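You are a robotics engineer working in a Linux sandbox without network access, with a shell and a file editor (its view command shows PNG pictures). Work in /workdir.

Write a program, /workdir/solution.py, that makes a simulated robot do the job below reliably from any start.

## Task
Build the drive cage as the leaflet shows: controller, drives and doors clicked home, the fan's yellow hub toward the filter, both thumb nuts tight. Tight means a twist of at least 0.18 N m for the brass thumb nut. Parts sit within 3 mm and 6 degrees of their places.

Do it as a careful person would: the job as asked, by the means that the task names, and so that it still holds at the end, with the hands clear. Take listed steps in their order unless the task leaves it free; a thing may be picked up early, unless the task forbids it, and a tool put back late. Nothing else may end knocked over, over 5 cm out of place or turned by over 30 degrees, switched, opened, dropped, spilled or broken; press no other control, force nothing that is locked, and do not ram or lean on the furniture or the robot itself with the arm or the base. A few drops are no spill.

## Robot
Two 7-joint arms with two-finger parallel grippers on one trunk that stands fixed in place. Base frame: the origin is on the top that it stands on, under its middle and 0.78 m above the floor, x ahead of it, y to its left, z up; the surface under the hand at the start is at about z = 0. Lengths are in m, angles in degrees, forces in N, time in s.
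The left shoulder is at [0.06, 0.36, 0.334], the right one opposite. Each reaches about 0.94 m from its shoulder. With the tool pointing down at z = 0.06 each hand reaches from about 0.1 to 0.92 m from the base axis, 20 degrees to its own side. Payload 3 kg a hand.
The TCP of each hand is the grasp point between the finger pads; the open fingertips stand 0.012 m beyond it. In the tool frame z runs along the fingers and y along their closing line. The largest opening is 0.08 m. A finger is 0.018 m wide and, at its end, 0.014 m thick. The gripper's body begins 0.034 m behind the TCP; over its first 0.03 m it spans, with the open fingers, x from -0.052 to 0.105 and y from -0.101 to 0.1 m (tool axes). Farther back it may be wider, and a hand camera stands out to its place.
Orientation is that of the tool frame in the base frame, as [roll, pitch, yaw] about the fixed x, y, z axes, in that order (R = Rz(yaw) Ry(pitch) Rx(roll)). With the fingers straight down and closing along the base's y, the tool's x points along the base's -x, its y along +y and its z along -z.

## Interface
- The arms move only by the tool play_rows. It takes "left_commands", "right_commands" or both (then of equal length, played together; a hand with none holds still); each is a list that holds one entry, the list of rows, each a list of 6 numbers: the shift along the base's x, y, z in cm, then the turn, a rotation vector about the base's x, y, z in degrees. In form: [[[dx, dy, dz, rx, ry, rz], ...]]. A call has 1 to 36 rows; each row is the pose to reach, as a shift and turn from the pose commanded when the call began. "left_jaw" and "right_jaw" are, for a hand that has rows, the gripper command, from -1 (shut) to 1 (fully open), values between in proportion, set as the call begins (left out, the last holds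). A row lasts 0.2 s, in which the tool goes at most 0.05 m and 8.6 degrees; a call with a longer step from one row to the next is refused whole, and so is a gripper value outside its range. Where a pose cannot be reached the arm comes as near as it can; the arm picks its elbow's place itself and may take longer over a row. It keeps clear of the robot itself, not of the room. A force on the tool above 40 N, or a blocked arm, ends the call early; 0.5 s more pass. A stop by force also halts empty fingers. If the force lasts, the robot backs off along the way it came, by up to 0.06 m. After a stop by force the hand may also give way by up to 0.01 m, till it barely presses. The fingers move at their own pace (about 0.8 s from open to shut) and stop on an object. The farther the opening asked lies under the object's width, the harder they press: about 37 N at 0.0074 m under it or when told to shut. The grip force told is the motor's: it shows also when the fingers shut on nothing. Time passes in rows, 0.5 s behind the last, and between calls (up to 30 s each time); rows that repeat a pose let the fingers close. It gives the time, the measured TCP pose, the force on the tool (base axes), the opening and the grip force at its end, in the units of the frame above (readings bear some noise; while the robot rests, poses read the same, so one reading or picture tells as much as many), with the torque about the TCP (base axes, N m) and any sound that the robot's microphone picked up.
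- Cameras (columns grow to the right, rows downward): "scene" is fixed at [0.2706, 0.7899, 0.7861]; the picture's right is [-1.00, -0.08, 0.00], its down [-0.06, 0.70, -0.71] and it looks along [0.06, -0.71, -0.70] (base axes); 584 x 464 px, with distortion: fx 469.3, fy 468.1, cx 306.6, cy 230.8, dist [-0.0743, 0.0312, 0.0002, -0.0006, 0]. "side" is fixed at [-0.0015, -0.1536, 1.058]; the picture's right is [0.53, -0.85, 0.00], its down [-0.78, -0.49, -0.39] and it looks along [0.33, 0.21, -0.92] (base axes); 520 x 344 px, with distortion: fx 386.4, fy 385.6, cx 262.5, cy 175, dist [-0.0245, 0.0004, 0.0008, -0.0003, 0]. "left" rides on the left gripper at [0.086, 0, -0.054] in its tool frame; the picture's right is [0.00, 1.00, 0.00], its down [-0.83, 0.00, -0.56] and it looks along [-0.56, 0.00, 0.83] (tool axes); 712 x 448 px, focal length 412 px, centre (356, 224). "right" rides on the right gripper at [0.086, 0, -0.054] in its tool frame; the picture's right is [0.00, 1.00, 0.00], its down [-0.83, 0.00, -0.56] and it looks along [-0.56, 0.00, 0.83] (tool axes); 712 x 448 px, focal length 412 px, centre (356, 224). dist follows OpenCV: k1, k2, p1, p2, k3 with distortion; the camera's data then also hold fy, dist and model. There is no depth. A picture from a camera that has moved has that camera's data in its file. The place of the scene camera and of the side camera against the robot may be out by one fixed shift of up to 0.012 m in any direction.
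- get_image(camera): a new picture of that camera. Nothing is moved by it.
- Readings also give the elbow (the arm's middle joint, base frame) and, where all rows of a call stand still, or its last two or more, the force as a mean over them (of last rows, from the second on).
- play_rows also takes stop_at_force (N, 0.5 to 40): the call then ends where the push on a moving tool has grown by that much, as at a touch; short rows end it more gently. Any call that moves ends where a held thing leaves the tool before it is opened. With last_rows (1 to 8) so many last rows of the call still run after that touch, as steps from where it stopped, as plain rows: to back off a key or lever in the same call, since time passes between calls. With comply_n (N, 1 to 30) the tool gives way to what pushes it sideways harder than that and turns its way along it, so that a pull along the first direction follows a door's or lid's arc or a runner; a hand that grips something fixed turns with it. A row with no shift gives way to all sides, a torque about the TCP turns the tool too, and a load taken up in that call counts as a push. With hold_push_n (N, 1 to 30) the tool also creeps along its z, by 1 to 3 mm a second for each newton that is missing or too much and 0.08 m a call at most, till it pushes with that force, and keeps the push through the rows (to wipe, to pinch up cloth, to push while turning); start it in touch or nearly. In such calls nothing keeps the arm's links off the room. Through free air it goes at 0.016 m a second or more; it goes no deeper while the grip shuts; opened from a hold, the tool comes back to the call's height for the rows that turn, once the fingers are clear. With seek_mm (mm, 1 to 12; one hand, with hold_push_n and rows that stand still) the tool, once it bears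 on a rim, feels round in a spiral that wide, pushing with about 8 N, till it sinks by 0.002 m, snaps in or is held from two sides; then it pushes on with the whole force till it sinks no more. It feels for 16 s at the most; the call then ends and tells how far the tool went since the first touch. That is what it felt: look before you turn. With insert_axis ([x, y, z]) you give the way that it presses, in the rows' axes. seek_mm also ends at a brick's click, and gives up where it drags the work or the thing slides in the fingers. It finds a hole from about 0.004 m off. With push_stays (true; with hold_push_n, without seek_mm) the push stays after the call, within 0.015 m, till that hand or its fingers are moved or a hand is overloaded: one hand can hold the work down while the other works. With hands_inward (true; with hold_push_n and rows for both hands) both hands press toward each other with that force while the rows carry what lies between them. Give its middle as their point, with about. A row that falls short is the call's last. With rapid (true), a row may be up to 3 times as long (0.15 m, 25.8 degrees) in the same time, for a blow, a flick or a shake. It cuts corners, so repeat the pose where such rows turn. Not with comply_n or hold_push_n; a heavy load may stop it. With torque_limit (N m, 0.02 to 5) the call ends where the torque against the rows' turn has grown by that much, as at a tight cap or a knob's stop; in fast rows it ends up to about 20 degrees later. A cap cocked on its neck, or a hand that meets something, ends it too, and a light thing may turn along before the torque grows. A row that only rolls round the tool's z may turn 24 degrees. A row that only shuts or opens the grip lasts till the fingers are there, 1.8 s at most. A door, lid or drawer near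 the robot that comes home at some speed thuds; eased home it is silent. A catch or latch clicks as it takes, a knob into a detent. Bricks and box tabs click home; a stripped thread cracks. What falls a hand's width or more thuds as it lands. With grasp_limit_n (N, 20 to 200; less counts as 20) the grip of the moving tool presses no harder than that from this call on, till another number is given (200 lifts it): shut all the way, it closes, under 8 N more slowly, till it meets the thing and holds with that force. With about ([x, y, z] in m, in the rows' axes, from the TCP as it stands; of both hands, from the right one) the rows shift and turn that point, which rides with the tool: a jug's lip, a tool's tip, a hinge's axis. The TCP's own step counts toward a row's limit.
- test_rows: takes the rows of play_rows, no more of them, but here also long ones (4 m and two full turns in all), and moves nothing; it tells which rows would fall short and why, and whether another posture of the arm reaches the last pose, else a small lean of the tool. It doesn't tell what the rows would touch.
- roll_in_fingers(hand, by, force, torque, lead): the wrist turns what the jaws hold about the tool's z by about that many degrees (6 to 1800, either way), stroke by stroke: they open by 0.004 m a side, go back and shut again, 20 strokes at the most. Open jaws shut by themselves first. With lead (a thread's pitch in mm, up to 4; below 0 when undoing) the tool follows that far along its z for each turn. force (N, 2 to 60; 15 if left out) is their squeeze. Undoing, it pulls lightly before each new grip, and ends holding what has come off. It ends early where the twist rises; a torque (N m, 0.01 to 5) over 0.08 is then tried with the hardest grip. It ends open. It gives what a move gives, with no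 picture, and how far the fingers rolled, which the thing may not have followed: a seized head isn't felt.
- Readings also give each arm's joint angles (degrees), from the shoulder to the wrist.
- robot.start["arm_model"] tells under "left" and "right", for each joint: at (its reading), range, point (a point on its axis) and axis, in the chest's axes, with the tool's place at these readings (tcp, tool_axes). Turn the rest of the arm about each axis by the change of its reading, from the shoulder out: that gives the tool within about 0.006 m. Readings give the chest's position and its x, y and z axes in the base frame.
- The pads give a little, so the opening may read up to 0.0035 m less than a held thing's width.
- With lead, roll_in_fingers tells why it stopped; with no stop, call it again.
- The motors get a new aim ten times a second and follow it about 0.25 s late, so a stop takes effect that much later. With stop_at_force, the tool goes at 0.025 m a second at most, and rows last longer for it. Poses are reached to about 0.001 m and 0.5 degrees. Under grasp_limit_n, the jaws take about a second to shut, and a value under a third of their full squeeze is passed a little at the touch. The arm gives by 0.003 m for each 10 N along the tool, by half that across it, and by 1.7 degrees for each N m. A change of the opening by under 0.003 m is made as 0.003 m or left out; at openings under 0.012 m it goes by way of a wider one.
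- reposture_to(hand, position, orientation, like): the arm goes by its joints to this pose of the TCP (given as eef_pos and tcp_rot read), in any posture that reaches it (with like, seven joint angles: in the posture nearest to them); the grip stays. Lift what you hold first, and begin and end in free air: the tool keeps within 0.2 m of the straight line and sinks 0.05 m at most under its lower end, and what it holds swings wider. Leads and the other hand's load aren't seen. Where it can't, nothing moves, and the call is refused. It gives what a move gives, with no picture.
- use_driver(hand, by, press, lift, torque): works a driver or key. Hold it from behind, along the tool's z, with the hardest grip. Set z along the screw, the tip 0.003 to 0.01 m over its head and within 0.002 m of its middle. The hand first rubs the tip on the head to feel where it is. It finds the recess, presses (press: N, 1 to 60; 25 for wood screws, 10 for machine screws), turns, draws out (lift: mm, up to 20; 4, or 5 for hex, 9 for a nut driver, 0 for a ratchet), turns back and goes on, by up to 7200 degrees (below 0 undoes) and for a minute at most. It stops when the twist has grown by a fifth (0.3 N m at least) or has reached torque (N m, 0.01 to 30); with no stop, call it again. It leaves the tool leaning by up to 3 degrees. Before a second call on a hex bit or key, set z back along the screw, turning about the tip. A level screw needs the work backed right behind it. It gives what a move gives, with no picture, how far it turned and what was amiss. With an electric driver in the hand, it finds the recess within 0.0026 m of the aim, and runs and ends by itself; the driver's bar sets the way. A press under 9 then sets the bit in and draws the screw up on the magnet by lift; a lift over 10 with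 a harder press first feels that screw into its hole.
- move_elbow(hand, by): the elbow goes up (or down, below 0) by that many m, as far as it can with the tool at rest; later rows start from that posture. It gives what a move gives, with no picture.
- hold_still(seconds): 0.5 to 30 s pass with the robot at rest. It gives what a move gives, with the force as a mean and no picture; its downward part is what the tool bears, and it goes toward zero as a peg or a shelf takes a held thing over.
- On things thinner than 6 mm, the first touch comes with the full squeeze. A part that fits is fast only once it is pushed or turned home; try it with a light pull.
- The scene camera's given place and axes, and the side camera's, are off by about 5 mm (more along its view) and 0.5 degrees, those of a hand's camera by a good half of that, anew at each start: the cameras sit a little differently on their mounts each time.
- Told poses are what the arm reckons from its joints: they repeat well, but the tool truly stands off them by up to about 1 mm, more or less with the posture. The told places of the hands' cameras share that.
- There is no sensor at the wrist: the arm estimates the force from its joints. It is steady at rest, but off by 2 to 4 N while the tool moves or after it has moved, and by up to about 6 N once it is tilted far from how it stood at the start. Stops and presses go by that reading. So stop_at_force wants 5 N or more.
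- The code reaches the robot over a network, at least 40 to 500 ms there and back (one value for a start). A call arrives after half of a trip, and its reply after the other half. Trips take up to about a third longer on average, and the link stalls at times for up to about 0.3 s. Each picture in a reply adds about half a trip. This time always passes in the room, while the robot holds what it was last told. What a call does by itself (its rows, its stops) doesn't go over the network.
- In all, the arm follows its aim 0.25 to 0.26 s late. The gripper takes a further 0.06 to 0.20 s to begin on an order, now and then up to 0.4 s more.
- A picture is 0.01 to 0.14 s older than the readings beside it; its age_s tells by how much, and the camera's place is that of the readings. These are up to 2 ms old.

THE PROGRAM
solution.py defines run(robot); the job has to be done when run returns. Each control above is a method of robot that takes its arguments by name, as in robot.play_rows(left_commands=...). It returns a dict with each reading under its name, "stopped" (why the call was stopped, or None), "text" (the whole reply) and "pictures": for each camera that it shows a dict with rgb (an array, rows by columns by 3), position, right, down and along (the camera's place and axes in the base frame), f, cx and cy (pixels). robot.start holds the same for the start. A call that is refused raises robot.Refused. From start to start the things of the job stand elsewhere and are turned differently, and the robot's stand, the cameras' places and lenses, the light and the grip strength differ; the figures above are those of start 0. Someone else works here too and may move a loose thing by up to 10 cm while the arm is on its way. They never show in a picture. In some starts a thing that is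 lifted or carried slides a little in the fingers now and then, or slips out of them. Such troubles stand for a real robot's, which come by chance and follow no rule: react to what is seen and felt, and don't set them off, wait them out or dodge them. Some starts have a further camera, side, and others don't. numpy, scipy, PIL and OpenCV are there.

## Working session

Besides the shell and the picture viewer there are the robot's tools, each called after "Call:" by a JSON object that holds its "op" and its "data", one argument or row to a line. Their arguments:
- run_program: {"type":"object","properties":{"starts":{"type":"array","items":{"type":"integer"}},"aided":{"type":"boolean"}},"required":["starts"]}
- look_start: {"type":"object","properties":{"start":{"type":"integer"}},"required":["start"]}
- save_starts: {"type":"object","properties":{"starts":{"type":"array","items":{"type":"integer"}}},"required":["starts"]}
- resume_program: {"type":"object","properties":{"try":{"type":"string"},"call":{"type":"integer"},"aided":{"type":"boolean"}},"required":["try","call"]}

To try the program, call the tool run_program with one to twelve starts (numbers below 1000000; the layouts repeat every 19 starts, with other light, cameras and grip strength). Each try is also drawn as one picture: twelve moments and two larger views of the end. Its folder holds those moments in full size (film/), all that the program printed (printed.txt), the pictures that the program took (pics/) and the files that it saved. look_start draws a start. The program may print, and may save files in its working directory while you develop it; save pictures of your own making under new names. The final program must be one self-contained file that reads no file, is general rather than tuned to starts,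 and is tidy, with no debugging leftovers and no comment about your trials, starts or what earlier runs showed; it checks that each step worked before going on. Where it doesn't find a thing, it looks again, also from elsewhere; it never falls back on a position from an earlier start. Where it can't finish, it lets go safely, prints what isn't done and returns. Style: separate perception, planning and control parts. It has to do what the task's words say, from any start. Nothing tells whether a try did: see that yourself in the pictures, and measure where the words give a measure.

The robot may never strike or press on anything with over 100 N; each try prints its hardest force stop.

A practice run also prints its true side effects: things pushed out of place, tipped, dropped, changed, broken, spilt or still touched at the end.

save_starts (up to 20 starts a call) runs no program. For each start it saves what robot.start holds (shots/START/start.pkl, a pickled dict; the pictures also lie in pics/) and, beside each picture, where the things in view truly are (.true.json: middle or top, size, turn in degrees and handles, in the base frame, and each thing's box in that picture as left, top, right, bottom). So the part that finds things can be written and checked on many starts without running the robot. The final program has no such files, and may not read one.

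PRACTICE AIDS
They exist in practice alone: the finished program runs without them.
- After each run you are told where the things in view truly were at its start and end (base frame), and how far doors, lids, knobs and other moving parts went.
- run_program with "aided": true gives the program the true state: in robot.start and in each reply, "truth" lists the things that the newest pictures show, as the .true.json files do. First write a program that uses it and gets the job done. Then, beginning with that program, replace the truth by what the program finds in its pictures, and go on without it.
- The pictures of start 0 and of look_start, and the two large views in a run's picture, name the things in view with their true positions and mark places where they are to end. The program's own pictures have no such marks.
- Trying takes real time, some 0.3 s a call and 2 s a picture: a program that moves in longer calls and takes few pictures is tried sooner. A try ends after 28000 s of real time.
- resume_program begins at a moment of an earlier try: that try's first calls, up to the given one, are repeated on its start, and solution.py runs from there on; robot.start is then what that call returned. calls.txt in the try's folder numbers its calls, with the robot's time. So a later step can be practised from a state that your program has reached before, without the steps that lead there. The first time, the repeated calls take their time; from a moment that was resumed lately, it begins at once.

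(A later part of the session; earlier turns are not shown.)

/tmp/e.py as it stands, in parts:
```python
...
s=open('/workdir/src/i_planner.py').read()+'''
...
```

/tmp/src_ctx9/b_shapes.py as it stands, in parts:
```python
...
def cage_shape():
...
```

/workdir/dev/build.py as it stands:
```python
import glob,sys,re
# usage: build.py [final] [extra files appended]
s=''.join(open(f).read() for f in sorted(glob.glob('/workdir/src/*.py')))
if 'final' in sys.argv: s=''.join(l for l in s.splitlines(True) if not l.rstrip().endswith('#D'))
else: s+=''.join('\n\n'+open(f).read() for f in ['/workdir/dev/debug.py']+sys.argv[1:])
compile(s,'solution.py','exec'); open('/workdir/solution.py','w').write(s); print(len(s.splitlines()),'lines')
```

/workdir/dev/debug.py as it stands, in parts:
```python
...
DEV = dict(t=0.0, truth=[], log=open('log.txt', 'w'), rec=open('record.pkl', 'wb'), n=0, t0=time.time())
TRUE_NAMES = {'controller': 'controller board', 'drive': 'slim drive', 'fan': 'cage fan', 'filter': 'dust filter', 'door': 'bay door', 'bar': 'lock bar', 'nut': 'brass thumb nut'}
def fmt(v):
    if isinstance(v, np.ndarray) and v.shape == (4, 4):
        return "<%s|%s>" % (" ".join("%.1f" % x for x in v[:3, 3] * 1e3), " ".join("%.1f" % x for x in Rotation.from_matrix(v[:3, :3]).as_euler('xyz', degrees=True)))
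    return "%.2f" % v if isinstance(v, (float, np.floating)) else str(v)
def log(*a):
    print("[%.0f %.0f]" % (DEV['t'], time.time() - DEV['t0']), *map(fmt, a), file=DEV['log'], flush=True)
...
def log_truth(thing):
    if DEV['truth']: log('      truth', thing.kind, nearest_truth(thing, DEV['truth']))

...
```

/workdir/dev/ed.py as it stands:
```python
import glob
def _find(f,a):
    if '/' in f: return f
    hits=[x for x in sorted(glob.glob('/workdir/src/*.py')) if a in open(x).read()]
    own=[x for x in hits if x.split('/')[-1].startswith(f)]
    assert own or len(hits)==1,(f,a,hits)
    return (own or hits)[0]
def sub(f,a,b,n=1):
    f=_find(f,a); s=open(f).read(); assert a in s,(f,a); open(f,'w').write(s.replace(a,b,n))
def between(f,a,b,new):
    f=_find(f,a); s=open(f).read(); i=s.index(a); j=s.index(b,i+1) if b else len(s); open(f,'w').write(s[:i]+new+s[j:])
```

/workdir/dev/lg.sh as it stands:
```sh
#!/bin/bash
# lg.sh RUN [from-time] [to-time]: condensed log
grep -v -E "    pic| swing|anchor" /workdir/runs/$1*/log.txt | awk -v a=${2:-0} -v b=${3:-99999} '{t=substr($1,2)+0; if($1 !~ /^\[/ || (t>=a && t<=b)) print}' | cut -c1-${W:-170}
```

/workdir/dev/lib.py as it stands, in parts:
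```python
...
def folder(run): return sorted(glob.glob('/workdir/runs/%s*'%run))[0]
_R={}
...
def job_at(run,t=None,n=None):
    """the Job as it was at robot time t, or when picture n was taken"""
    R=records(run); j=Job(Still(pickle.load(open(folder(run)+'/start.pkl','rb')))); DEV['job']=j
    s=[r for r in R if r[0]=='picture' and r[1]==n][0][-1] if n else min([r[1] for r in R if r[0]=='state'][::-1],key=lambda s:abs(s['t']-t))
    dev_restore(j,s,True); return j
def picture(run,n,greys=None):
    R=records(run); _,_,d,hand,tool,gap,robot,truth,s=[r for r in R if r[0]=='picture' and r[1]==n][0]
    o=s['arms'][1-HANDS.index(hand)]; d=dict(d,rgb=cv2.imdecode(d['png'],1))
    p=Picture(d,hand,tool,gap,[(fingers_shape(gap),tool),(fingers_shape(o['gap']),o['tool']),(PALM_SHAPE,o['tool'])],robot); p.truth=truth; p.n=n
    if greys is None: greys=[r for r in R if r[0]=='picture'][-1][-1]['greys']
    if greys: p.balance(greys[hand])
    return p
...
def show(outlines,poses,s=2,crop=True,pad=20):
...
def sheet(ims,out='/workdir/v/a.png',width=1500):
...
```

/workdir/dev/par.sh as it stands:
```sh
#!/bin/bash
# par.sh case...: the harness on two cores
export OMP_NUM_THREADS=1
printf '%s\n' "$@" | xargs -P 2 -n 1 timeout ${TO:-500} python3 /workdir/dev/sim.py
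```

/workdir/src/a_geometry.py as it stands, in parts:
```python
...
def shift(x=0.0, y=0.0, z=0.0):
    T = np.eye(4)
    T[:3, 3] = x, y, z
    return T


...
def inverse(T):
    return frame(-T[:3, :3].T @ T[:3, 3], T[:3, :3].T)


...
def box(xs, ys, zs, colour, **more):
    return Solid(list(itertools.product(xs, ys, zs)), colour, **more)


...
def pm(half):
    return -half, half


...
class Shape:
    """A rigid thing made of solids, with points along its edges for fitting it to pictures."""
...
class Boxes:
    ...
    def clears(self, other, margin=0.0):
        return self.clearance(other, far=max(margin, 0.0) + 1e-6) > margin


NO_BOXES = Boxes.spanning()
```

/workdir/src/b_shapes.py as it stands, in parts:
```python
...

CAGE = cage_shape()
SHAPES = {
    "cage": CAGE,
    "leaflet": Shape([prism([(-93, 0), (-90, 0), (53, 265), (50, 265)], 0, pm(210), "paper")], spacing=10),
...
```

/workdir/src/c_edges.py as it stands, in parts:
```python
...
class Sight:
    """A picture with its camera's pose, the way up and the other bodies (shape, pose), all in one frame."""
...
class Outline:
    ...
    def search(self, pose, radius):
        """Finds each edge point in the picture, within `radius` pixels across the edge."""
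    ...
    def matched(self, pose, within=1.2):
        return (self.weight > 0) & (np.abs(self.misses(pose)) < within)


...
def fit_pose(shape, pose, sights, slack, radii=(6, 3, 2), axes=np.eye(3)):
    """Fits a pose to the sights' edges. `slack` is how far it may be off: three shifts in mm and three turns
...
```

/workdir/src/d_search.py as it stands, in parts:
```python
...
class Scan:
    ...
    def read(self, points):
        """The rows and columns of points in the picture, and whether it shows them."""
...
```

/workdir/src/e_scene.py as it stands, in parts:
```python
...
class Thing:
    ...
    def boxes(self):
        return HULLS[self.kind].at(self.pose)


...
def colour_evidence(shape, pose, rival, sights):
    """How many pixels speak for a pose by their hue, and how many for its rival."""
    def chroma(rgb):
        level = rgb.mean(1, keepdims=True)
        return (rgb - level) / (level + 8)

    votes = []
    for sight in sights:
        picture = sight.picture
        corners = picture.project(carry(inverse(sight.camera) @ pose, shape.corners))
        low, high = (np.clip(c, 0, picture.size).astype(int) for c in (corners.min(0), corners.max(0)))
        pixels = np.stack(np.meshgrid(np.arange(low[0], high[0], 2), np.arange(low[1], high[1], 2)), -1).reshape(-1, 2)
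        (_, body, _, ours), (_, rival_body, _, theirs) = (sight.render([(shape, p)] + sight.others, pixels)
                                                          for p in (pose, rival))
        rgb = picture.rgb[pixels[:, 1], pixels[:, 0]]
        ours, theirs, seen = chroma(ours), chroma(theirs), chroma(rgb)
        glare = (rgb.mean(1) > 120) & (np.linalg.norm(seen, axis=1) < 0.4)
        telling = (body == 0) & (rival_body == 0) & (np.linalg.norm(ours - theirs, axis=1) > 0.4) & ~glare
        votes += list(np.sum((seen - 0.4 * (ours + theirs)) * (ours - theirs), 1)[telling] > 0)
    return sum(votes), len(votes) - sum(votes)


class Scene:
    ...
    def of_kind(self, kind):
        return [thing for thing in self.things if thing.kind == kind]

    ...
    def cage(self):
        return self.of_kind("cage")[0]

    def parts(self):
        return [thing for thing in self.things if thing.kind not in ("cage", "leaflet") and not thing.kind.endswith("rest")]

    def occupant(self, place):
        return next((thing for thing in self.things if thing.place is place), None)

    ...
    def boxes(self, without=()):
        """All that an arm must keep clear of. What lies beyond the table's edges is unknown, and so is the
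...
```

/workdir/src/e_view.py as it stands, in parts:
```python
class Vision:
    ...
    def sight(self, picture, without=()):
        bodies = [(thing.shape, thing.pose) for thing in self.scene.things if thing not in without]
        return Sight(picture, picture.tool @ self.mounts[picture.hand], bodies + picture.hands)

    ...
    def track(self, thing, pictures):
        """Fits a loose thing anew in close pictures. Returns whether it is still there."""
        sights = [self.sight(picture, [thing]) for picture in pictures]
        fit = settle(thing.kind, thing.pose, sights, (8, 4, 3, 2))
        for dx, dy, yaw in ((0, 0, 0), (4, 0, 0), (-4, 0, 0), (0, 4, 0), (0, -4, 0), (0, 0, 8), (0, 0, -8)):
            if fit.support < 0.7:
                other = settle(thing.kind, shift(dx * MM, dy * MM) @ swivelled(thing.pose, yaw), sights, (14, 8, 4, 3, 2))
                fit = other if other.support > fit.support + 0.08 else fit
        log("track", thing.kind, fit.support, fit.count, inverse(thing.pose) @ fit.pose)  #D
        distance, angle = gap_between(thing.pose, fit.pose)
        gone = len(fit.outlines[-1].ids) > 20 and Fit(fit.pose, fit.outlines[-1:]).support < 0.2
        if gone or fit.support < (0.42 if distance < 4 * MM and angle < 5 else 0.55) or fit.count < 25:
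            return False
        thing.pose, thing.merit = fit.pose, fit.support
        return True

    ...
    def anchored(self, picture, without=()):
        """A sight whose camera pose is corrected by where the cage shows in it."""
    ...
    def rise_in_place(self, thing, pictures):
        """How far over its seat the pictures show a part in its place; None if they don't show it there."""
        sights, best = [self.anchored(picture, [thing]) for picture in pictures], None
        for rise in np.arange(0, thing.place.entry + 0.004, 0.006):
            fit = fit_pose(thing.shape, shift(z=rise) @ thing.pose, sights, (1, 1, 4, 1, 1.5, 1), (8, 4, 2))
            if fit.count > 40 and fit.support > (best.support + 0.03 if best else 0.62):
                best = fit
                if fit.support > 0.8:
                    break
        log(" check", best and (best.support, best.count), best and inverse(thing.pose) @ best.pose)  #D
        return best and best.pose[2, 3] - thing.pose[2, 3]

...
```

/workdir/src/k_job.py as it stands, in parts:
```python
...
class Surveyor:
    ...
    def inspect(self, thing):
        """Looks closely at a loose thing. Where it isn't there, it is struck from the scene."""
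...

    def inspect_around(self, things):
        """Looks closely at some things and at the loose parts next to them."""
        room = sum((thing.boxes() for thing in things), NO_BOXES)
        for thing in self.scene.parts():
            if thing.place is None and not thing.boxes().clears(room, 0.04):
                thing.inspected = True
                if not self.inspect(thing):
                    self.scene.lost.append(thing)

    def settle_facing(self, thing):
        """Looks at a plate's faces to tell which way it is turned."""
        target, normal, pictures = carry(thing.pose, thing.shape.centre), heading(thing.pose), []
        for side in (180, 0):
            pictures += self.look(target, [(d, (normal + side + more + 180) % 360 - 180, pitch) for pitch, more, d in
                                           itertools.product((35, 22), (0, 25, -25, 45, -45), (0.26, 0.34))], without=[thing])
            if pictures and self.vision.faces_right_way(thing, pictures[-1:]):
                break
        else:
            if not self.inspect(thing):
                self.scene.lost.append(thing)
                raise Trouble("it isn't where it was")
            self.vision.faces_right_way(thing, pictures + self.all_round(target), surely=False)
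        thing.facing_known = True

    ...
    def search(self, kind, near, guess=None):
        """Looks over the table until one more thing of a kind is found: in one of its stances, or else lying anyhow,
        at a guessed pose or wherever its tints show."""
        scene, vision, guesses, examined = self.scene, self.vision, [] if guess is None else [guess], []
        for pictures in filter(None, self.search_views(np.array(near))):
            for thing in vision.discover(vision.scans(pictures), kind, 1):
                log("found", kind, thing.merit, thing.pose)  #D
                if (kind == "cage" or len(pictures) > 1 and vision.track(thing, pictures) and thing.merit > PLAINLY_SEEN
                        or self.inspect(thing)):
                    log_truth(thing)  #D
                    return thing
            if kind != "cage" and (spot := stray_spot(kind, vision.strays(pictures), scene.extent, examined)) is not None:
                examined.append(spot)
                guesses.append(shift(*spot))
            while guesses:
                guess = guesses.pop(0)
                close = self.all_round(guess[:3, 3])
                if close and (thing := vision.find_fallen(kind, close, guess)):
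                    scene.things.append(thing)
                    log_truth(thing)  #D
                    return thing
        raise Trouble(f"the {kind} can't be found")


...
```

```bash
cd /workdir; W=200 dev/lg.sh 038_start34 415 760 | grep -v "=== fill" | grep -v tumbled | grep -E "pick|TROUBLE|grip|found|fallen|set down|put away|!|held" | head -50; grep -E "^\[(39[0-9]|40[0-9]|41[0-9]|42[0-9]) .*pic" runs/038_start34/log.txt | head
```

```text
[415 501] TROUBLE it isn't where it was
[430 509] found controller 0.58 <615.8 -286.3 4.5|146.5 89.8 -42.4>
[435 512] pick controller left <616.0 -286.5 4.0|170.0 89.9 -18.8> hold <-11.2 0.0 46.0|180.0 -75.0 0.0> 0.08
[461 525]  grip 69.10 70.00 [-0.6  0.2 -0.4]
[472 535]  held 0.96 560 <2.7 0.3 1.0|0.2 -4.1 -0.0>
[478 541]  held 0.90 519 <-0.1 0.4 -0.7|-0.1 0.4 0.0>
[518 565]    ! play_rows stopped in row 15 (left hand): FORCE (line)  [0.2 0.7 2.6] [ 0.6  1.3 -0.8]
[524 567]    ! play_rows stopped in row 15 (left hand): FORCE (line) {'heard': 'snap'} [ 0.8 -0.3  0.4] [ 0.5  1.  -0.5]
[527 581] pick drive left <268.1 367.3 57.9|-0.2 0.4 -115.1> hold <0.0 24.0 47.0|-180.0 -34.0 -90.0> 0.01
[548 590]    ! play_rows stopped in row 4 (left hand): FORCE (line)  [ 2.4 -0.3  4.7] [ 0.5  0.7 -0.4]
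[548 590] TROUBLE the hand met something
[552 594] pick drive left <255.4 339.9 58.0|-0.2 0.4 -115.3> hold <0.0 24.0 47.0|-180.0 -34.0 -90.0> 0.01
[561 610] pick drive left <229.9 285.4 58.0|-0.2 -0.0 -115.0> hold <0.0 24.0 47.0|-180.0 -34.0 -90.0> 0.01
[580 615]  grip 6.60 7.00 [ 3.9 -1.4  1.5]
[589 620]  held 0.93 464 <-0.6 0.2 0.2|0.2 -0.4 -0.1>
[595 624]  held 0.92 410 <-0.0 -0.2 0.3|-0.0 0.0 0.1>
[619 632]    ! play_rows stopped in row 14 (left hand): FORCE (line) {'heard': 'snap'} [ 0.9 -1.3  1.5] [ 0.6 -0.9 -1.1]
[623 646] pick drive left <266.0 364.1 58.0|-0.0 -0.0 -107.7> hold <0.0 24.0 47.0|-180.0 -24.0 -90.0> 0.02
[634 650] TROUBLE it isn't where it was
[666 667] fallen drive <266.0 364.1 58.0|-0.0 -0.0 -107.7> (0.8547513920659123, 458, np.float64(0.044555936325347066)) <266.5 363.7 58.3|0.2 4.5 -115.0>
[666 680] pick drive right <242.6 312.6 58.0|-0.2 -0.1 -114.7> hold <0.0 12.0 47.0|180.0 12.0 90.0> 0.02
[699 687]  grip 6.60 7.00 [ 0.2 -0.5  1.6]
[709 692]  held 0.94 394 <-0.1 0.5 0.1|0.1 -0.3 0.5>
[715 696]  held 0.89 362 <0.1 0.4 -0.0|-0.0 0.0 -0.1>
[739 705]    ! play_rows stopped in row 17 (right hand): FORCE (line) {'heard': 'snap'} [0.9 0.3 0.6] [-0.5 -0.7  2. ]
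[743 722] pick drive right <255.0 339.4 58.0|-0.0 0.0 -115.8> hold <0.0 0.0 43.0|180.0 0.0 0.0> 0.08
[393 490]     pic 45 left
[400 493]     pic 46 left
[414 498] pick controller left <636.0 -186.9 4.1|174.7 89.9 0.2> hold <-11.2 0.0 46.0|180.0 -75.0 0.0> 0.08
[415 499]     pic 47 left
[426 506]     pic 48 right
```

```bash
cd /workdir; W=200 dev/lg.sh 038_start34 526 670 | grep -v tumbled | grep -E "pick|TROUBLE|track|truth|!" | head -30; W=200 dev/lg.sh 038_start34 740 900 | grep -v tumbled | grep -E "pick|TROUBLE|grip|!|held|lowered" | head -30;  W=200 dev/lg.sh 038_start34 0 100 | grep -E "^\[[0-9 ]+\]     (drive|filter|contr)" | tail -7
```

```text
[527 570]       truth controller err [ 0.3 -0.1 -0.5] yaw -90.0 tilt 0
[527 581] pick drive left <268.1 367.3 57.9|-0.2 0.4 -115.1> hold <0.0 24.0 47.0|-180.0 -34.0 -90.0> 0.01
[538 585] track drive 0.55 34 <4.0 -0.5 0.1|0.2 -0.4 7.3>
[538 585]       truth drive err [-0.  -0.1  0. ] yaw -115.0 tilt 5
[543 589] track drive 0.57 74 <-0.2 -0.0 0.0|-0.0 -0.0 0.1>
[543 589]       truth drive err [0.  0.1 0. ] yaw -115.0 tilt 5
[548 590]    ! play_rows stopped in row 4 (left hand): FORCE (line)  [ 2.4 -0.3  4.7] [ 0.5  0.7 -0.4]
[548 590] TROUBLE the hand met something
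[552 594] pick drive left <255.4 339.9 58.0|-0.2 0.4 -115.3> hold <0.0 24.0 47.0|-180.0 -34.0 -90.0> 0.01
[558 597] track drive 0.56 52 <0.7 -0.1 0.0|0.2 -0.4 -0.5>
[558 597]       truth drive err [ 0.  -0.6  0. ] yaw -115.0 tilt 0
[561 610] pick drive left <229.9 285.4 58.0|-0.2 -0.0 -115.0> hold <0.0 24.0 47.0|-180.0 -34.0 -90.0> 0.01
[570 612] track drive 0.76 74 <0.5 -0.3 -0.0|0.1 0.0 -0.4>
[570 612]       truth drive err [0.5 0.  0. ] yaw -115.0 tilt 0
[573 614] track drive 0.75 149 <-0.3 -0.1 0.0|-0.1 -0.0 0.4>
[573 614]       truth drive err [0.5 0.3 0.1] yaw -115.0 tilt 0
[589 620]       truth drive err [ 0.3 -0.2  1.1] yaw -90.0 tilt 1
[595 624]       truth drive err [-0.1  0.3  0.7] yaw -90.0 tilt 0
[607 630]       truth drive err [ 0.3  0.1 -1.5] yaw -90.0 tilt 0
[619 632]    ! play_rows stopped in row 14 (left hand): FORCE (line) {'heard': 'snap'} [ 0.9 -1.3  1.5] [ 0.6 -0.9 -1.1]
[623 635]       truth drive err [ 0.3  0.1 -0.5] yaw -90.0 tilt 0
[623 646] pick drive left <266.0 364.1 58.0|-0.0 -0.0 -107.7> hold <0.0 24.0 47.0|-180.0 -24.0 -90.0> 0.02
[634 649] track drive 0.49 48 <-2.3 3.9 -0.0|0.0 0.0 -7.2>
[634 650] track drive 0.49 48 <-2.3 3.9 -0.0|0.0 0.0 -7.2>
[634 650] TROUBLE it isn't where it was
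[666 668]       truth drive err [ 0.5 -0.3  0.3] yaw -115.0 tilt 5
[666 680] pick drive right <242.6 312.6 58.0|-0.2 -0.1 -114.7> hold <0.0 12.0 47.0|180.0 12.0 90.0> 0.02
[743 722] pick drive right <255.0 339.4 58.0|-0.0 0.0 -115.8> hold <0.0 0.0 43.0|180.0 0.0 0.0> 0.08
[770 728]    ! play_rows  {'right hand out of reach, approached as far as the arm can': "row 3 (row 3: the arm would meet the robot's body; short by 0.007 m and 0.0 degrees)"} [ 0.6 -0.4 -0.7] [-0.3  
[770 728] TROUBLE the right arm fell short
[774 741] pick drive right <266.5 363.7 58.3|0.2 4.5 -115.0> hold <0.0 0.0 43.0|180.0 0.0 0.0> 0.08
[792 746]  grip 69.60 70.00 [-0.2  1.2  0.4]
[803 751]  held 0.91 665 <-3.2 0.4 0.1|-0.0 4.1 -0.5>
[808 755]  held 0.89 646 <0.2 -0.1 0.4|0.0 0.3 0.1>
[816 757]  lowered 31.32 30.00 -0.00 [0.1 1.8 0.9]
[833 762]    ! play_rows stopped in row 16 (right hand): FORCE (line) {'heard': 'snap'} [ 0.5 -0.5  1.3] [-1.   0.5  2.2]
[837 766] pick drive right <254.9 340.1 58.1|-0.0 -0.1 -115.2> hold <0.0 12.0 43.0|-180.0 -24.0 -90.0> 0.02
[860 773]  grip 6.60 7.00 [-2.4  0.7 -0.3]
[870 779]  held 0.96 375 <0.1 -0.0 0.4|-0.0 0.2 0.1>
[876 783]  held 0.86 306 <0.2 0.3 -0.3|0.1 0.0 0.1>
[883 786]  lowered 25.21 24.00 -0.00 [-1.7  0.6  0. ]
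[900 792]    ! play_rows stopped in row 15 (right hand): FORCE (line) {'heard': 'snap'} [-0.2 -0.3  0.7] [0.4 0.8 1.3]
[63 259]     controller 0.71 <280.7 391.7 63.1|0.1 -0.3 -115.8> err [ 0.7 -1.3  0.1] yaw -115.0 tilt 1
[63 259]     filter 0.84 <296.2 426.4 72.0|-0.1 -0.0 -115.3> err [ 0.2 -0.6 -0. ] yaw -115.0 tilt 0
[63 259]     drive 0.77 <229.9 285.4 58.0|-0.2 -0.0 -115.0> err [-0.1  0.4  0. ] yaw -115.0 tilt 0
[63 259]     drive 0.82 <268.1 367.3 57.9|-0.2 0.4 -115.1> err [ 0.1  0.3 -0.1] yaw -115.0 tilt 0
[63 259]     drive 0.74 <255.4 339.9 58.0|-0.2 0.4 -115.3> err [ 0.4 -0.1 -0. ] yaw -115.0 tilt 0
[63 259]     drive 0.73 <242.6 312.6 58.0|-0.2 -0.1 -114.7> err [0.6 0.6 0. ] yaw -115.0 tilt 0
[63 259]     drive rest 0.89 <263.4 355.9 -0.8|-0.1 -0.1 -115.0> 
```

```bash
cd /workdir; python3 - <<'E'
exec(open('dev/ed.py').read())
sub('e_view','and angle < 5 else 0.55)','and angle < 5 else 0.62)')
sub('k_','''                    scene.things.append(thing)
                    log_truth(thing)  #D
                    return thing''','''                    scene.things.append(thing)
                    log_truth(thing)  #D
                    for other in scene.next_to([thing]):
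                        vision.track(other, close)
                    return thing''')
between('k_','    def inspect_around','    def settle_facing','''    def inspect_around(self, things):
        """Looks closely at some things and at the loose parts next to them."""
        for thing in things + self.scene.next_to(things):
            thing.inspected = True
            if not self.inspect(thing):
                self.scene.lost.append(thing)

''')
sub('e_scene','''    def occupant(self''','''    def next_to(self, things):
        """The other loose parts that lie close to some things."""
        room = sum((thing.boxes() for thing in things), NO_BOXES)
        return [t for t in self.parts() if t not in things and t.place is None and not t.boxes().clears(room, 0.04)]

    def occupant(self''')
E
for s in 35 36; do W=200 dev/lg.sh 038_start$s | grep -v tumbled | grep -B12 -A14 "isn't in its place" | grep -v truth ; done; W=200 dev/lg.sh 038_start35 | grep -v tumbled | grep -B8 -A8 "didn't close"
```

```text
[111 270]  grip 7.40 8.00 [ 0.2 -2.5 -1.1]
[123 279]  observer <342.1 -67.1 326.6|-179.8 20.6 -89.9>
[123 281]  held 0.94 453 <-0.2 0.5 0.7|-0.1 0.6 0.3>
[128 285]  held 0.91 416 <0.4 -0.1 -0.2|-0.1 -0.0 0.2>
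[128 285]  miss 0.33 <0.2 -0.2 0.0|-0.1 0.1 0.0>
[134 289]  lowered 27.87 27.00 0.00 [-0.1 -2.4  1.5]
[138 294]  check None None
[144 300]  check None None
[152 308]  check None None
[158 313]  check None None
[158 313] TROUBLE it isn't in its place
[158 313] === fill controller -72.80
[163 319]  check (0.6882598377277305, 62) <-0.2 0.0 2.7|0.4 -0.2 -0.5>
[163 323]  check (0.6936294839731769, 62) <-0.2 -0.3 3.3|0.4 -0.2 -0.3>
[175 327]    ! play_rows stopped in row 17 (left hand): FORCE (line)  [-0.2 -0.4  3.2] [0.  0.2 0.8]
[175 327]  pressed 20.00 1.76 [-0.2 -0.4  3.2] 0
[180 330]    ! play_rows stopped in row 17 (left hand): FORCE (line) {'heard': 'snap'} [-0.4 -0.1  2.9] [-0.8  0.4  1.3]
[180 330]  pressed 27.00 0.56 [-0.4 -0.1  2.9] 1
[184 333]  check (0.9267287205041946, 77) <-0.1 -0.1 1.1|0.2 -0.1 -0.0>
[184 333] === fill drive -50.00
[184 355] pick drive left <256.7 255.5 58.2|0.0 0.0 -77.6> hold <0.0 24.0 47.0|-180.0 -34.0 -90.0> 0.01
[199 361] track drive 0.70 69 <0.9 -0.1 -0.1|-0.1 -0.0 -0.4>
[143 299]  grip 7.50 8.00 [0.7 0.1 2.2]
[152 307]  observer <340.9 -67.3 326.6|-179.8 20.7 -89.8>
[152 309]  held 0.86 434 <-0.2 -1.5 0.6|-0.3 0.3 0.5>
[159 315]  held 0.85 378 <0.8 -0.3 0.1|-0.4 -0.1 0.6>
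[159 315]  miss 1.83 <1.0 -0.5 -0.1|-0.5 -0.2 0.4>
[166 320]  lowered 28.67 28.00 0.00 [-0.2 -1.   0.4]
[170 327]  check None None
[176 337]  check None None
[185 343]  check None None
[190 352]  check None None
[190 352] TROUBLE it isn't in its place
[190 352] === fill controller -72.80
[196 357]  check (0.8045758662792322, 71) <0.0 0.1 2.9|0.3 -0.1 -0.5>
[196 360]  check (0.7936130756812657, 70) <0.0 0.1 2.8|0.3 -0.1 -0.5>
[209 364]    ! play_rows stopped in row 16 (left hand): FORCE (line)  [-0.3  0.   1.6] [ 1.3  0.4 -0.8]
[209 364]  pressed 20.00 1.85 [-0.3  0.   1.6] 0
[214 367]    ! play_rows stopped in row 17 (left hand): FORCE (line) {'heard': 'snap'} [ 0.4 -1.7  2.3] [ 1.1  0.2 -0.9]
[214 367]  pressed 27.00 0.85 [ 0.4 -1.7  2.3] 1
[218 370]  check (0.8798635930206246, 81) <-0.1 -0.0 0.9|0.1 -0.1 -0.3>
[218 370] === fill drive -50.00
[218 383] pick drive left <238.9 257.9 58.0|-0.3 -0.2 -91.3> hold <0.0 24.0 47.0|-180.0 -34.0 -90.0> 0.01
[232 389] track drive 0.62 60 <0.4 -0.1 0.0|0.2 0.2 -1.3>
[899 793]       truth door err [-0.   0.3  0.3] yaw -90.0 tilt 0
[899 793] === fill door 22.00
[899 804] pick door right <273.1 -423.0 10.9|-49.2 -89.9 -160.0> hold <10.0 -18.3 21.1|-159.2 54.2 17.1> 0.05
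[912 807] track door 0.85 159 <0.1 0.6 0.8|-0.3 -0.1 -0.0>
[912 807]       truth door err [ 0.5  0.1 -0. ] yaw -28.0 tilt 90
[918 809] track door 0.77 271 <0.0 0.1 0.2|-0.0 -0.1 -0.0>
[918 809]       truth door err [ 0.6 -0.  -0. ] yaw -28.0 tilt 90
[924 810]  grip 0.00 32.00 [ 1.6 -0.3  1. ]
[926 810] TROUBLE the fingers didn't close on it
[926 810] === fill door 22.00
[930 820] pick door right <273.6 -424.0 11.0|170.6 -89.9 -20.2> hold <10.0 -18.3 21.1|-180.0 44.1 0.0> 0.05
[941 823] track door 0.80 148 <-0.0 6.1 -8.5|3.9 0.1 0.1>
[941 823]       truth door err [ 0.3 -0.1 -0. ] yaw -23.0 tilt 90
[947 825] track door 0.77 284 <-0.0 0.3 -0.1|0.4 0.0 -0.1>
[947 825]       truth door err [ 0.1 -0.3 -0.1] yaw -23.0 tilt 90
[953 826]  grip 30.80 32.00 [ 0.5 -0.8  1.8]
[957 827] set down <420.0 -485.0 13.9|0.0 -35.0 150.0>
```

```bash
cd /workdir; grep -E "^\[(13[4-9]|1[45][0-9]|16[0-3]) .*pic" runs/038_start35/log.txt | tr '\n' ' '; cat dev/t_final.py | head -30
```

```text
[138 291]     pic 24 left [138 293]     pic 25 right [144 297]     pic 26 left [152 304]     pic 27 left [158 311]     pic 28 left [163 316]     pic 29 left [163 318]     pic 30 right [163 320]     pic 31 left [163 321]     pic 32 right exec(open('/workdir/dev/lib.py').read())
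for d in sorted(glob.glob('/workdir/runs/%s*'%sys.argv[1])):
    run=os.path.basename(d); R=dev_records(d); 
    truth=[t for r in R if r[0]=='picture' for t in r[7]]
    s=[r[1] for r in R if r[0]=='state'][-1]
    th=[Thing(k,p,m) for k,p,m,_,_ in s['things']]
    print(run, match_truth(th,truth), '|', ' '.join('%s%.2f'%(t.kind.replace(' ','')[:5],t.merit) for t in th if t.kind not in TRUE_NAMES), np.round(s['extent'],2).ravel())
```

```bash
cd /workdir; cat > dev/t_check.py <<'E'
# t_check.py RUN kind n,n ...: the fit of a part in its place
exec(open('/workdir/dev/lib.py').read())
run,kind=sys.argv[1:3]; ims=[]
for ns in sys.argv[3:]:
    ns=[int(n) for n in ns.split(',')]; j=job_at(run,n=ns[-1]); ps=[picture(run,n) for n in ns]
    c=[t for t in j.scene.of_kind(kind) if t.place is not None]; t=c[-1]
    DEV['log']=open('/dev/null','w'); sights=[j.vision.anchored(p,[t]) for p in ps]
    fit=fit_pose(t.shape,shift(z=.002)@t.pose,sights,(1,1,4,1,1.5,1),(8,4,2))
    print(ns,round(fit.support,2),fit.count,fmt(inverse(t.pose)@fit.pose))
    for o in fit.outlines:
        m=o.matched(fit.pose); print('    ',{str(c):'%d/%d'%(m[o.colours==c].sum(),(o.colours==c).sum()) for c in np.unique(o.colours)})
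        if len(o.ids): ims.append(show([o],[fit.pose],s=3))
sheet(ims)
E
OMP_NUM_THREADS=1 python3 dev/t_check.py 038_start35 controller 24,25 26 27 28
```

```text
[24, 25] 0.33 73 <-0.1 -1.1 1.4|0.3 -0.1 0.3>
     {'red': '35/35'}
     {'red': '38/55', 'slate': '0/116', 'yellow': '0/82'}
[26] 0.95 93 <0.0 -0.0 2.4|-0.2 0.1 0.5>
     {'red': '91/91', 'yellow': '2/3'}
[27] 0.49 93 <0.1 0.0 3.5|0.6 0.0 -0.1>
     {'red': '88/92', 'slate': '3/60', 'yellow': '2/35'}
[28] 0.69 62 <-0.2 -0.1 3.0|0.4 -0.2 -0.4>
     {'red': '62/91'}
```

View /workdir/v/a.png

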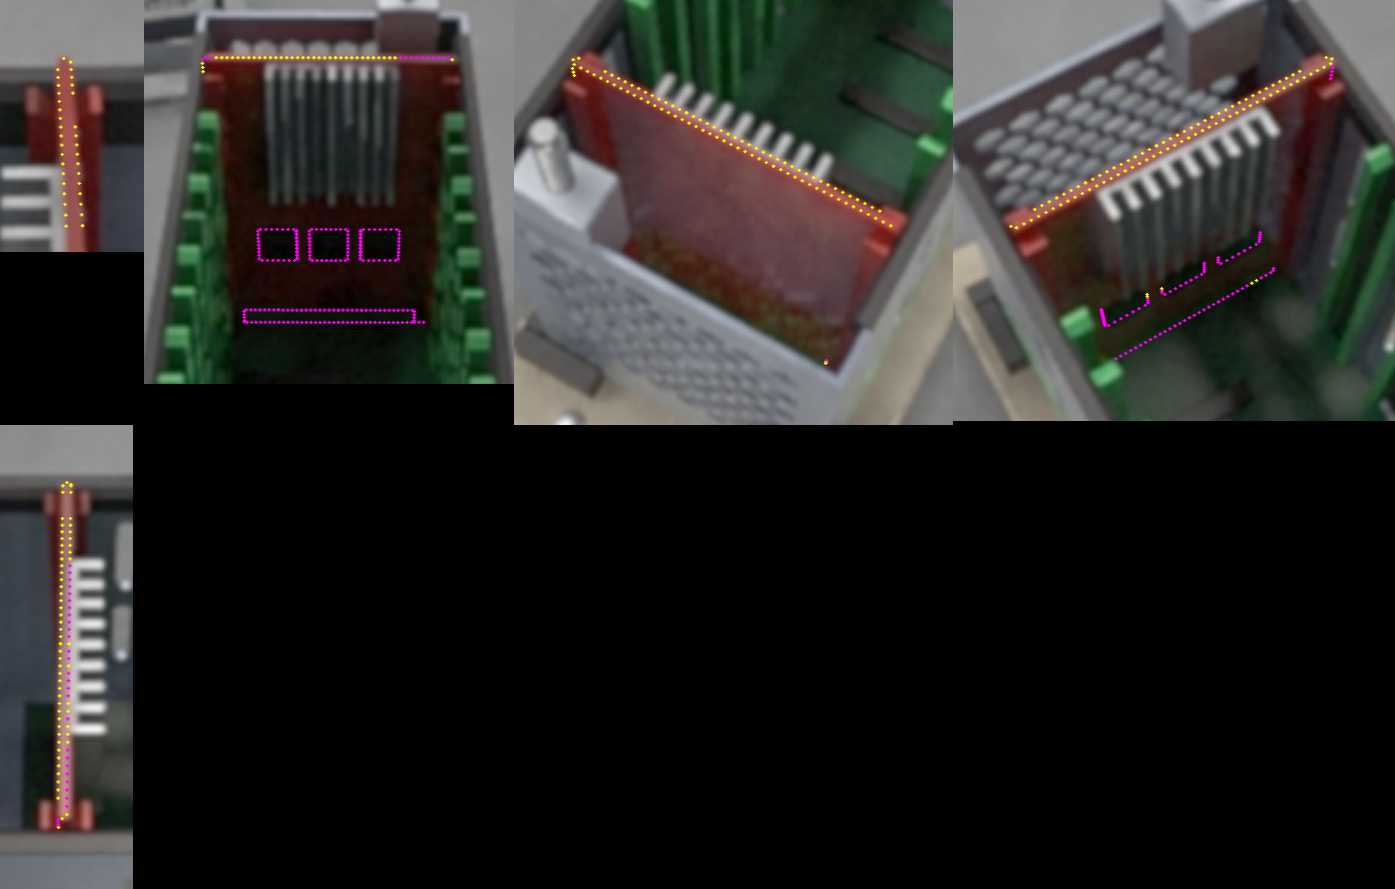

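```bash
cd /workdir; cat > dev/t_checks.py <<'E'
# t_checks.py RUN...: all checks of parts in their places again, with several depths hidden
exec(open('/workdir/dev/lib.py').read())
import re, collections
DEV['log']=open('/dev/null','w'); res=collections.defaultdict(list)
for run in sys.argv[1:]:
    pics=[]; last=None
    for line in open(folder(run)+'/log.txt'):
        if m:=re.search(r'    pic (\d+)',line): pics.append(int(m[1]))
        elif '=== fill' in line: kind=line.split()[4]; 
        if any(w in line for w in ('lowered','pressed',' roll ','=== fill')): pics=[]
        if ' check ' in line and pics and kind in os.environ.get('K','controller drive fan filter'):
            ns=pics[-3:]; j=job_at(run,n=ns[-1]); t=j.scene.occupant(j.places[j.done])
            if t is None: continue
            ps=[picture(run,n) for n in ns]; row=[]
            tr=[x for p in ps for x in p.truth if x['name']==TRUE_NAMES[kind] and np.linalg.norm(x['centre'][:2]-t.pose[:2,3])<.006]
            base=[j.vision.anchored(p,[t]) for p in ps]
            for top in (None,100,108):
                sights=[Sight(s.picture,s.camera,s.others+([(Shape([box(pm(104),pm(38),(10,top),'shade',plain=True)]),j.scene.cage.pose)] if top else [])) for s in base]
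                fit=fit_pose(t.shape,t.pose,sights,(1,1,4,1,1.5,1),(8,4,2)); row.append((fit.support,fit.count,(fit.pose[2,3]-tr[0]['centre'][2])*1e3 if tr else np.nan))
            res[kind].append(row)
    _R.clear()
for k,r in res.items():
    r=np.array(r); print(k,len(r))
    for i in range(3): print('   pass %.2f'%np.mean((r[:,i,0]>.62)&(r[:,i,1]>40)),'support',np.percentile(r[:,i,0],[0,10,50]).round(2),'count',np.percentile(r[:,i,1],[0,10,50]).round(0),'err',np.nanpercentile(r[:,i,2],[0,10,50,90,100]).round(1))
E
export OMP_NUM_THREADS=1; python3 dev/t_checks.py 038_start22 038_start31 038_start35 > /tmp/o1 & python3 dev/t_checks.py 038_start33 038_start34 038_start36; wait; cat /tmp/o1
```

```text
controller 15
   pass 0.40 support [0.39 0.45 0.58] count [ 70.  82. 211.] err [-0.7 -0.3  0.7  1.3  1.4]
   pass 1.00 support [0.8 0.8 0.9] count [ 70.  73. 161.] err [-0.8 -0.4  0.7  1.3  1.5]
   pass 1.00 support [0.8 0.8 0.9] count [ 70.  73. 161.] err [-0.8 -0.4  0.7  1.3  1.5]
drive 24
   pass 1.00 support [0.89 0.92 0.97] count [122. 127. 269.] err [-0.2  0.   0.7  0.9  1.1]
   pass 1.00 support [0.78 0.9  0.96] count [124. 144. 168.] err [-0.2  0.1  0.7  0.9  1. ]
   pass 1.00 support [0.78 0.89 0.95] count [119. 136. 148.] err [-0.2  0.1  0.6  0.8  0.9]
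fan 3
   pass 1.00 support [0.95 0.95 0.96] count [130. 132. 141.] err [0.  0.  0.1 0.6 0.7]
   pass 1.00 support [0.76 0.8  0.95] count [140. 141. 147.] err [0.  0.  0.1 0.6 0.7]
   pass 1.00 support [0.74 0.76 0.82] count [145. 147. 154.] err [0.  0.  0.1 0.6 0.7]
filter 3
   pass 1.00 support [0.94 0.95 0.98] count [120. 125. 147.] err [-0.   0.   0.2  0.4  0.4]
   pass 1.00 support [0.94 0.95 0.98] count [120. 125. 147.] err [-0.   0.   0.2  0.4  0.4]
   pass 1.00 support [0.95 0.96 0.97] count [118. 124. 148.] err [-0.   0.   0.2  0.4  0.4]
controller 16
   pass 0.25 support [0.36 0.39 0.57] count [ 51.  78. 184.] err [-1.  -0.4  1.   1.5  1.7]
   pass 0.94 support [0.56 0.82 0.91] count [ 52.  78. 166.] err [-1.  -0.4  0.9  1.4  1.9]
   pass 0.94 support [0.57 0.82 0.91] count [ 52.  78. 166.] err [-1.  -0.4  0.9  1.4  1.9]
drive 24
   pass 1.00 support [0.91 0.92 0.97] count [128. 135. 272.] err [0.  0.5 0.8 1.1 1.4]
   pass 1.00 support [0.82 0.88 0.96] count [ 97. 131. 170.] err [0.1 0.5 0.8 1.1 1.4]
   pass 1.00 support [0.81 0.88 0.94] count [ 82. 128. 146.] err [0.3 0.4 0.7 1.  1.4]
fan 3
   pass 1.00 support [0.95 0.95 0.95] count [126. 127. 131.] err [0.2 0.2 0.2 0.7 0.8]
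   pass 1.00 support [0.94 0.95 0.96] count [132. 134. 140.] err [0.2 0.2 0.3 0.6 0.7]
   pass 1.00 support [0.76 0.77 0.81] count [133. 136. 146.] err [0.4 0.5 0.5 0.6 0.7]
filter 3
   pass 1.00 support [0.96 0.96 0.98] count [148. 151. 163.] err [0.  0.1 0.2 0.4 0.4]
   pass 1.00 support [0.96 0.96 0.98] count [148. 151. 163.] err [0.  0.1 0.2 0.4 0.4]
   pass 1.00 support [0.96 0.96 0.98] count [147. 151. 166.] err [0.1 0.1 0.2 0.4 0.4]
```

```bash
cd /workdir; python3 - <<'E'
exec(open('dev/ed.py').read())
sub('b_','''CAGE = cage_shape()
''','''CAGE = cage_shape()
CAGE_DEPTHS = Shape([box(pm(104), pm(38), (10, 85), "shade", plain=True)])  # too dark to show a part's edges
''')
sub('e_view','''        for rise in np.arange(0, thing.place.entry''','''        for sight in sights:
            sight.others.append((CAGE_DEPTHS, self.scene.cage.pose))
        for rise in np.arange(0, thing.place.entry''')
E
sed -i 's/for top in (None,100,108)/for top in (None,85,100)/' dev/t_checks.py; export OMP_NUM_THREADS=1; K=controller python3 dev/t_checks.py 038_start22 038_start31 038_start35 038_start36 > /tmp/o1 & K="door bar nut" python3 dev/t_checks.py 038_start33 038_start34 038_start36; wait; cat /tmp/o1
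```

```text
door 23
   pass 1.00 support [0.72 0.76 0.91] count [138. 154. 187.] err [-0.4 -0.3  0.1  0.5  0.7]
   pass 1.00 support [0.72 0.76 0.91] count [138. 154. 187.] err [-0.4 -0.3  0.1  0.5  0.7]
   pass 1.00 support [0.72 0.76 0.91] count [138. 154. 187.] err [-0.4 -0.3  0.1  0.5  0.7]
bar 3
   pass 1.00 support [0.92 0.92 0.94] count [262. 326. 580.] err [0.8 0.8 0.8 1.9 2.2]
   pass 1.00 support [0.92 0.92 0.94] count [262. 326. 580.] err [0.8 0.8 0.8 1.9 2.2]
   pass 1.00 support [0.91 0.92 0.94] count [262. 326. 581.] err [0.8 0.8 0.8 1.9 2.2]
nut 12
   pass 0.83 support [0.53 0.58 0.87] count [55. 64. 97.] err [-1.8 -0.5  0.3  0.8  0.9]
   pass 0.83 support [0.53 0.58 0.87] count [55. 64. 97.] err [-1.8 -0.5  0.3  0.8  0.9]
   pass 0.83 support [0.53 0.58 0.87] count [55. 64. 97.] err [-1.8 -0.5  0.3  0.8  0.9]
controller 22
   pass 0.27 support [0.36 0.39 0.57] count [ 51.  77. 184.] err [-1.  -0.4  0.9  1.4  1.7]
   pass 0.95 support [0.58 0.82 0.9 ] count [ 51.  77. 156.] err [-1.  -0.5  0.9  1.4  1.9]
   pass 0.95 support [0.56 0.81 0.9 ] count [ 52.  77. 156.] err [-1.  -0.5  0.9  1.4  1.9]
```

```bash
cd /workdir; python3 dev/build.py; dev/par.sh 18 12 2>&1 | cut -c1-150
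```

```text
3014 lines
12:0 OK | cpu 49 robot 1044 calls 413 pics 150 picks 19 drops 0 {}
      COLLISION rows right load fan rest -4.62 <309.7 -58.9 36.0|180.0 0.0 138.7>
      COLLISION rows right hand nut -5.36 <312.0 229.4 160.5|180.0 -0.0 -90.0>
18:0 OK | cpu 62 robot 1055 calls 435 pics 154 picks 21 drops 0 {}
      COLLISION rows right hand nut -3.44 <362.7 130.1 160.5|180.0 0.0 -45.0>
```

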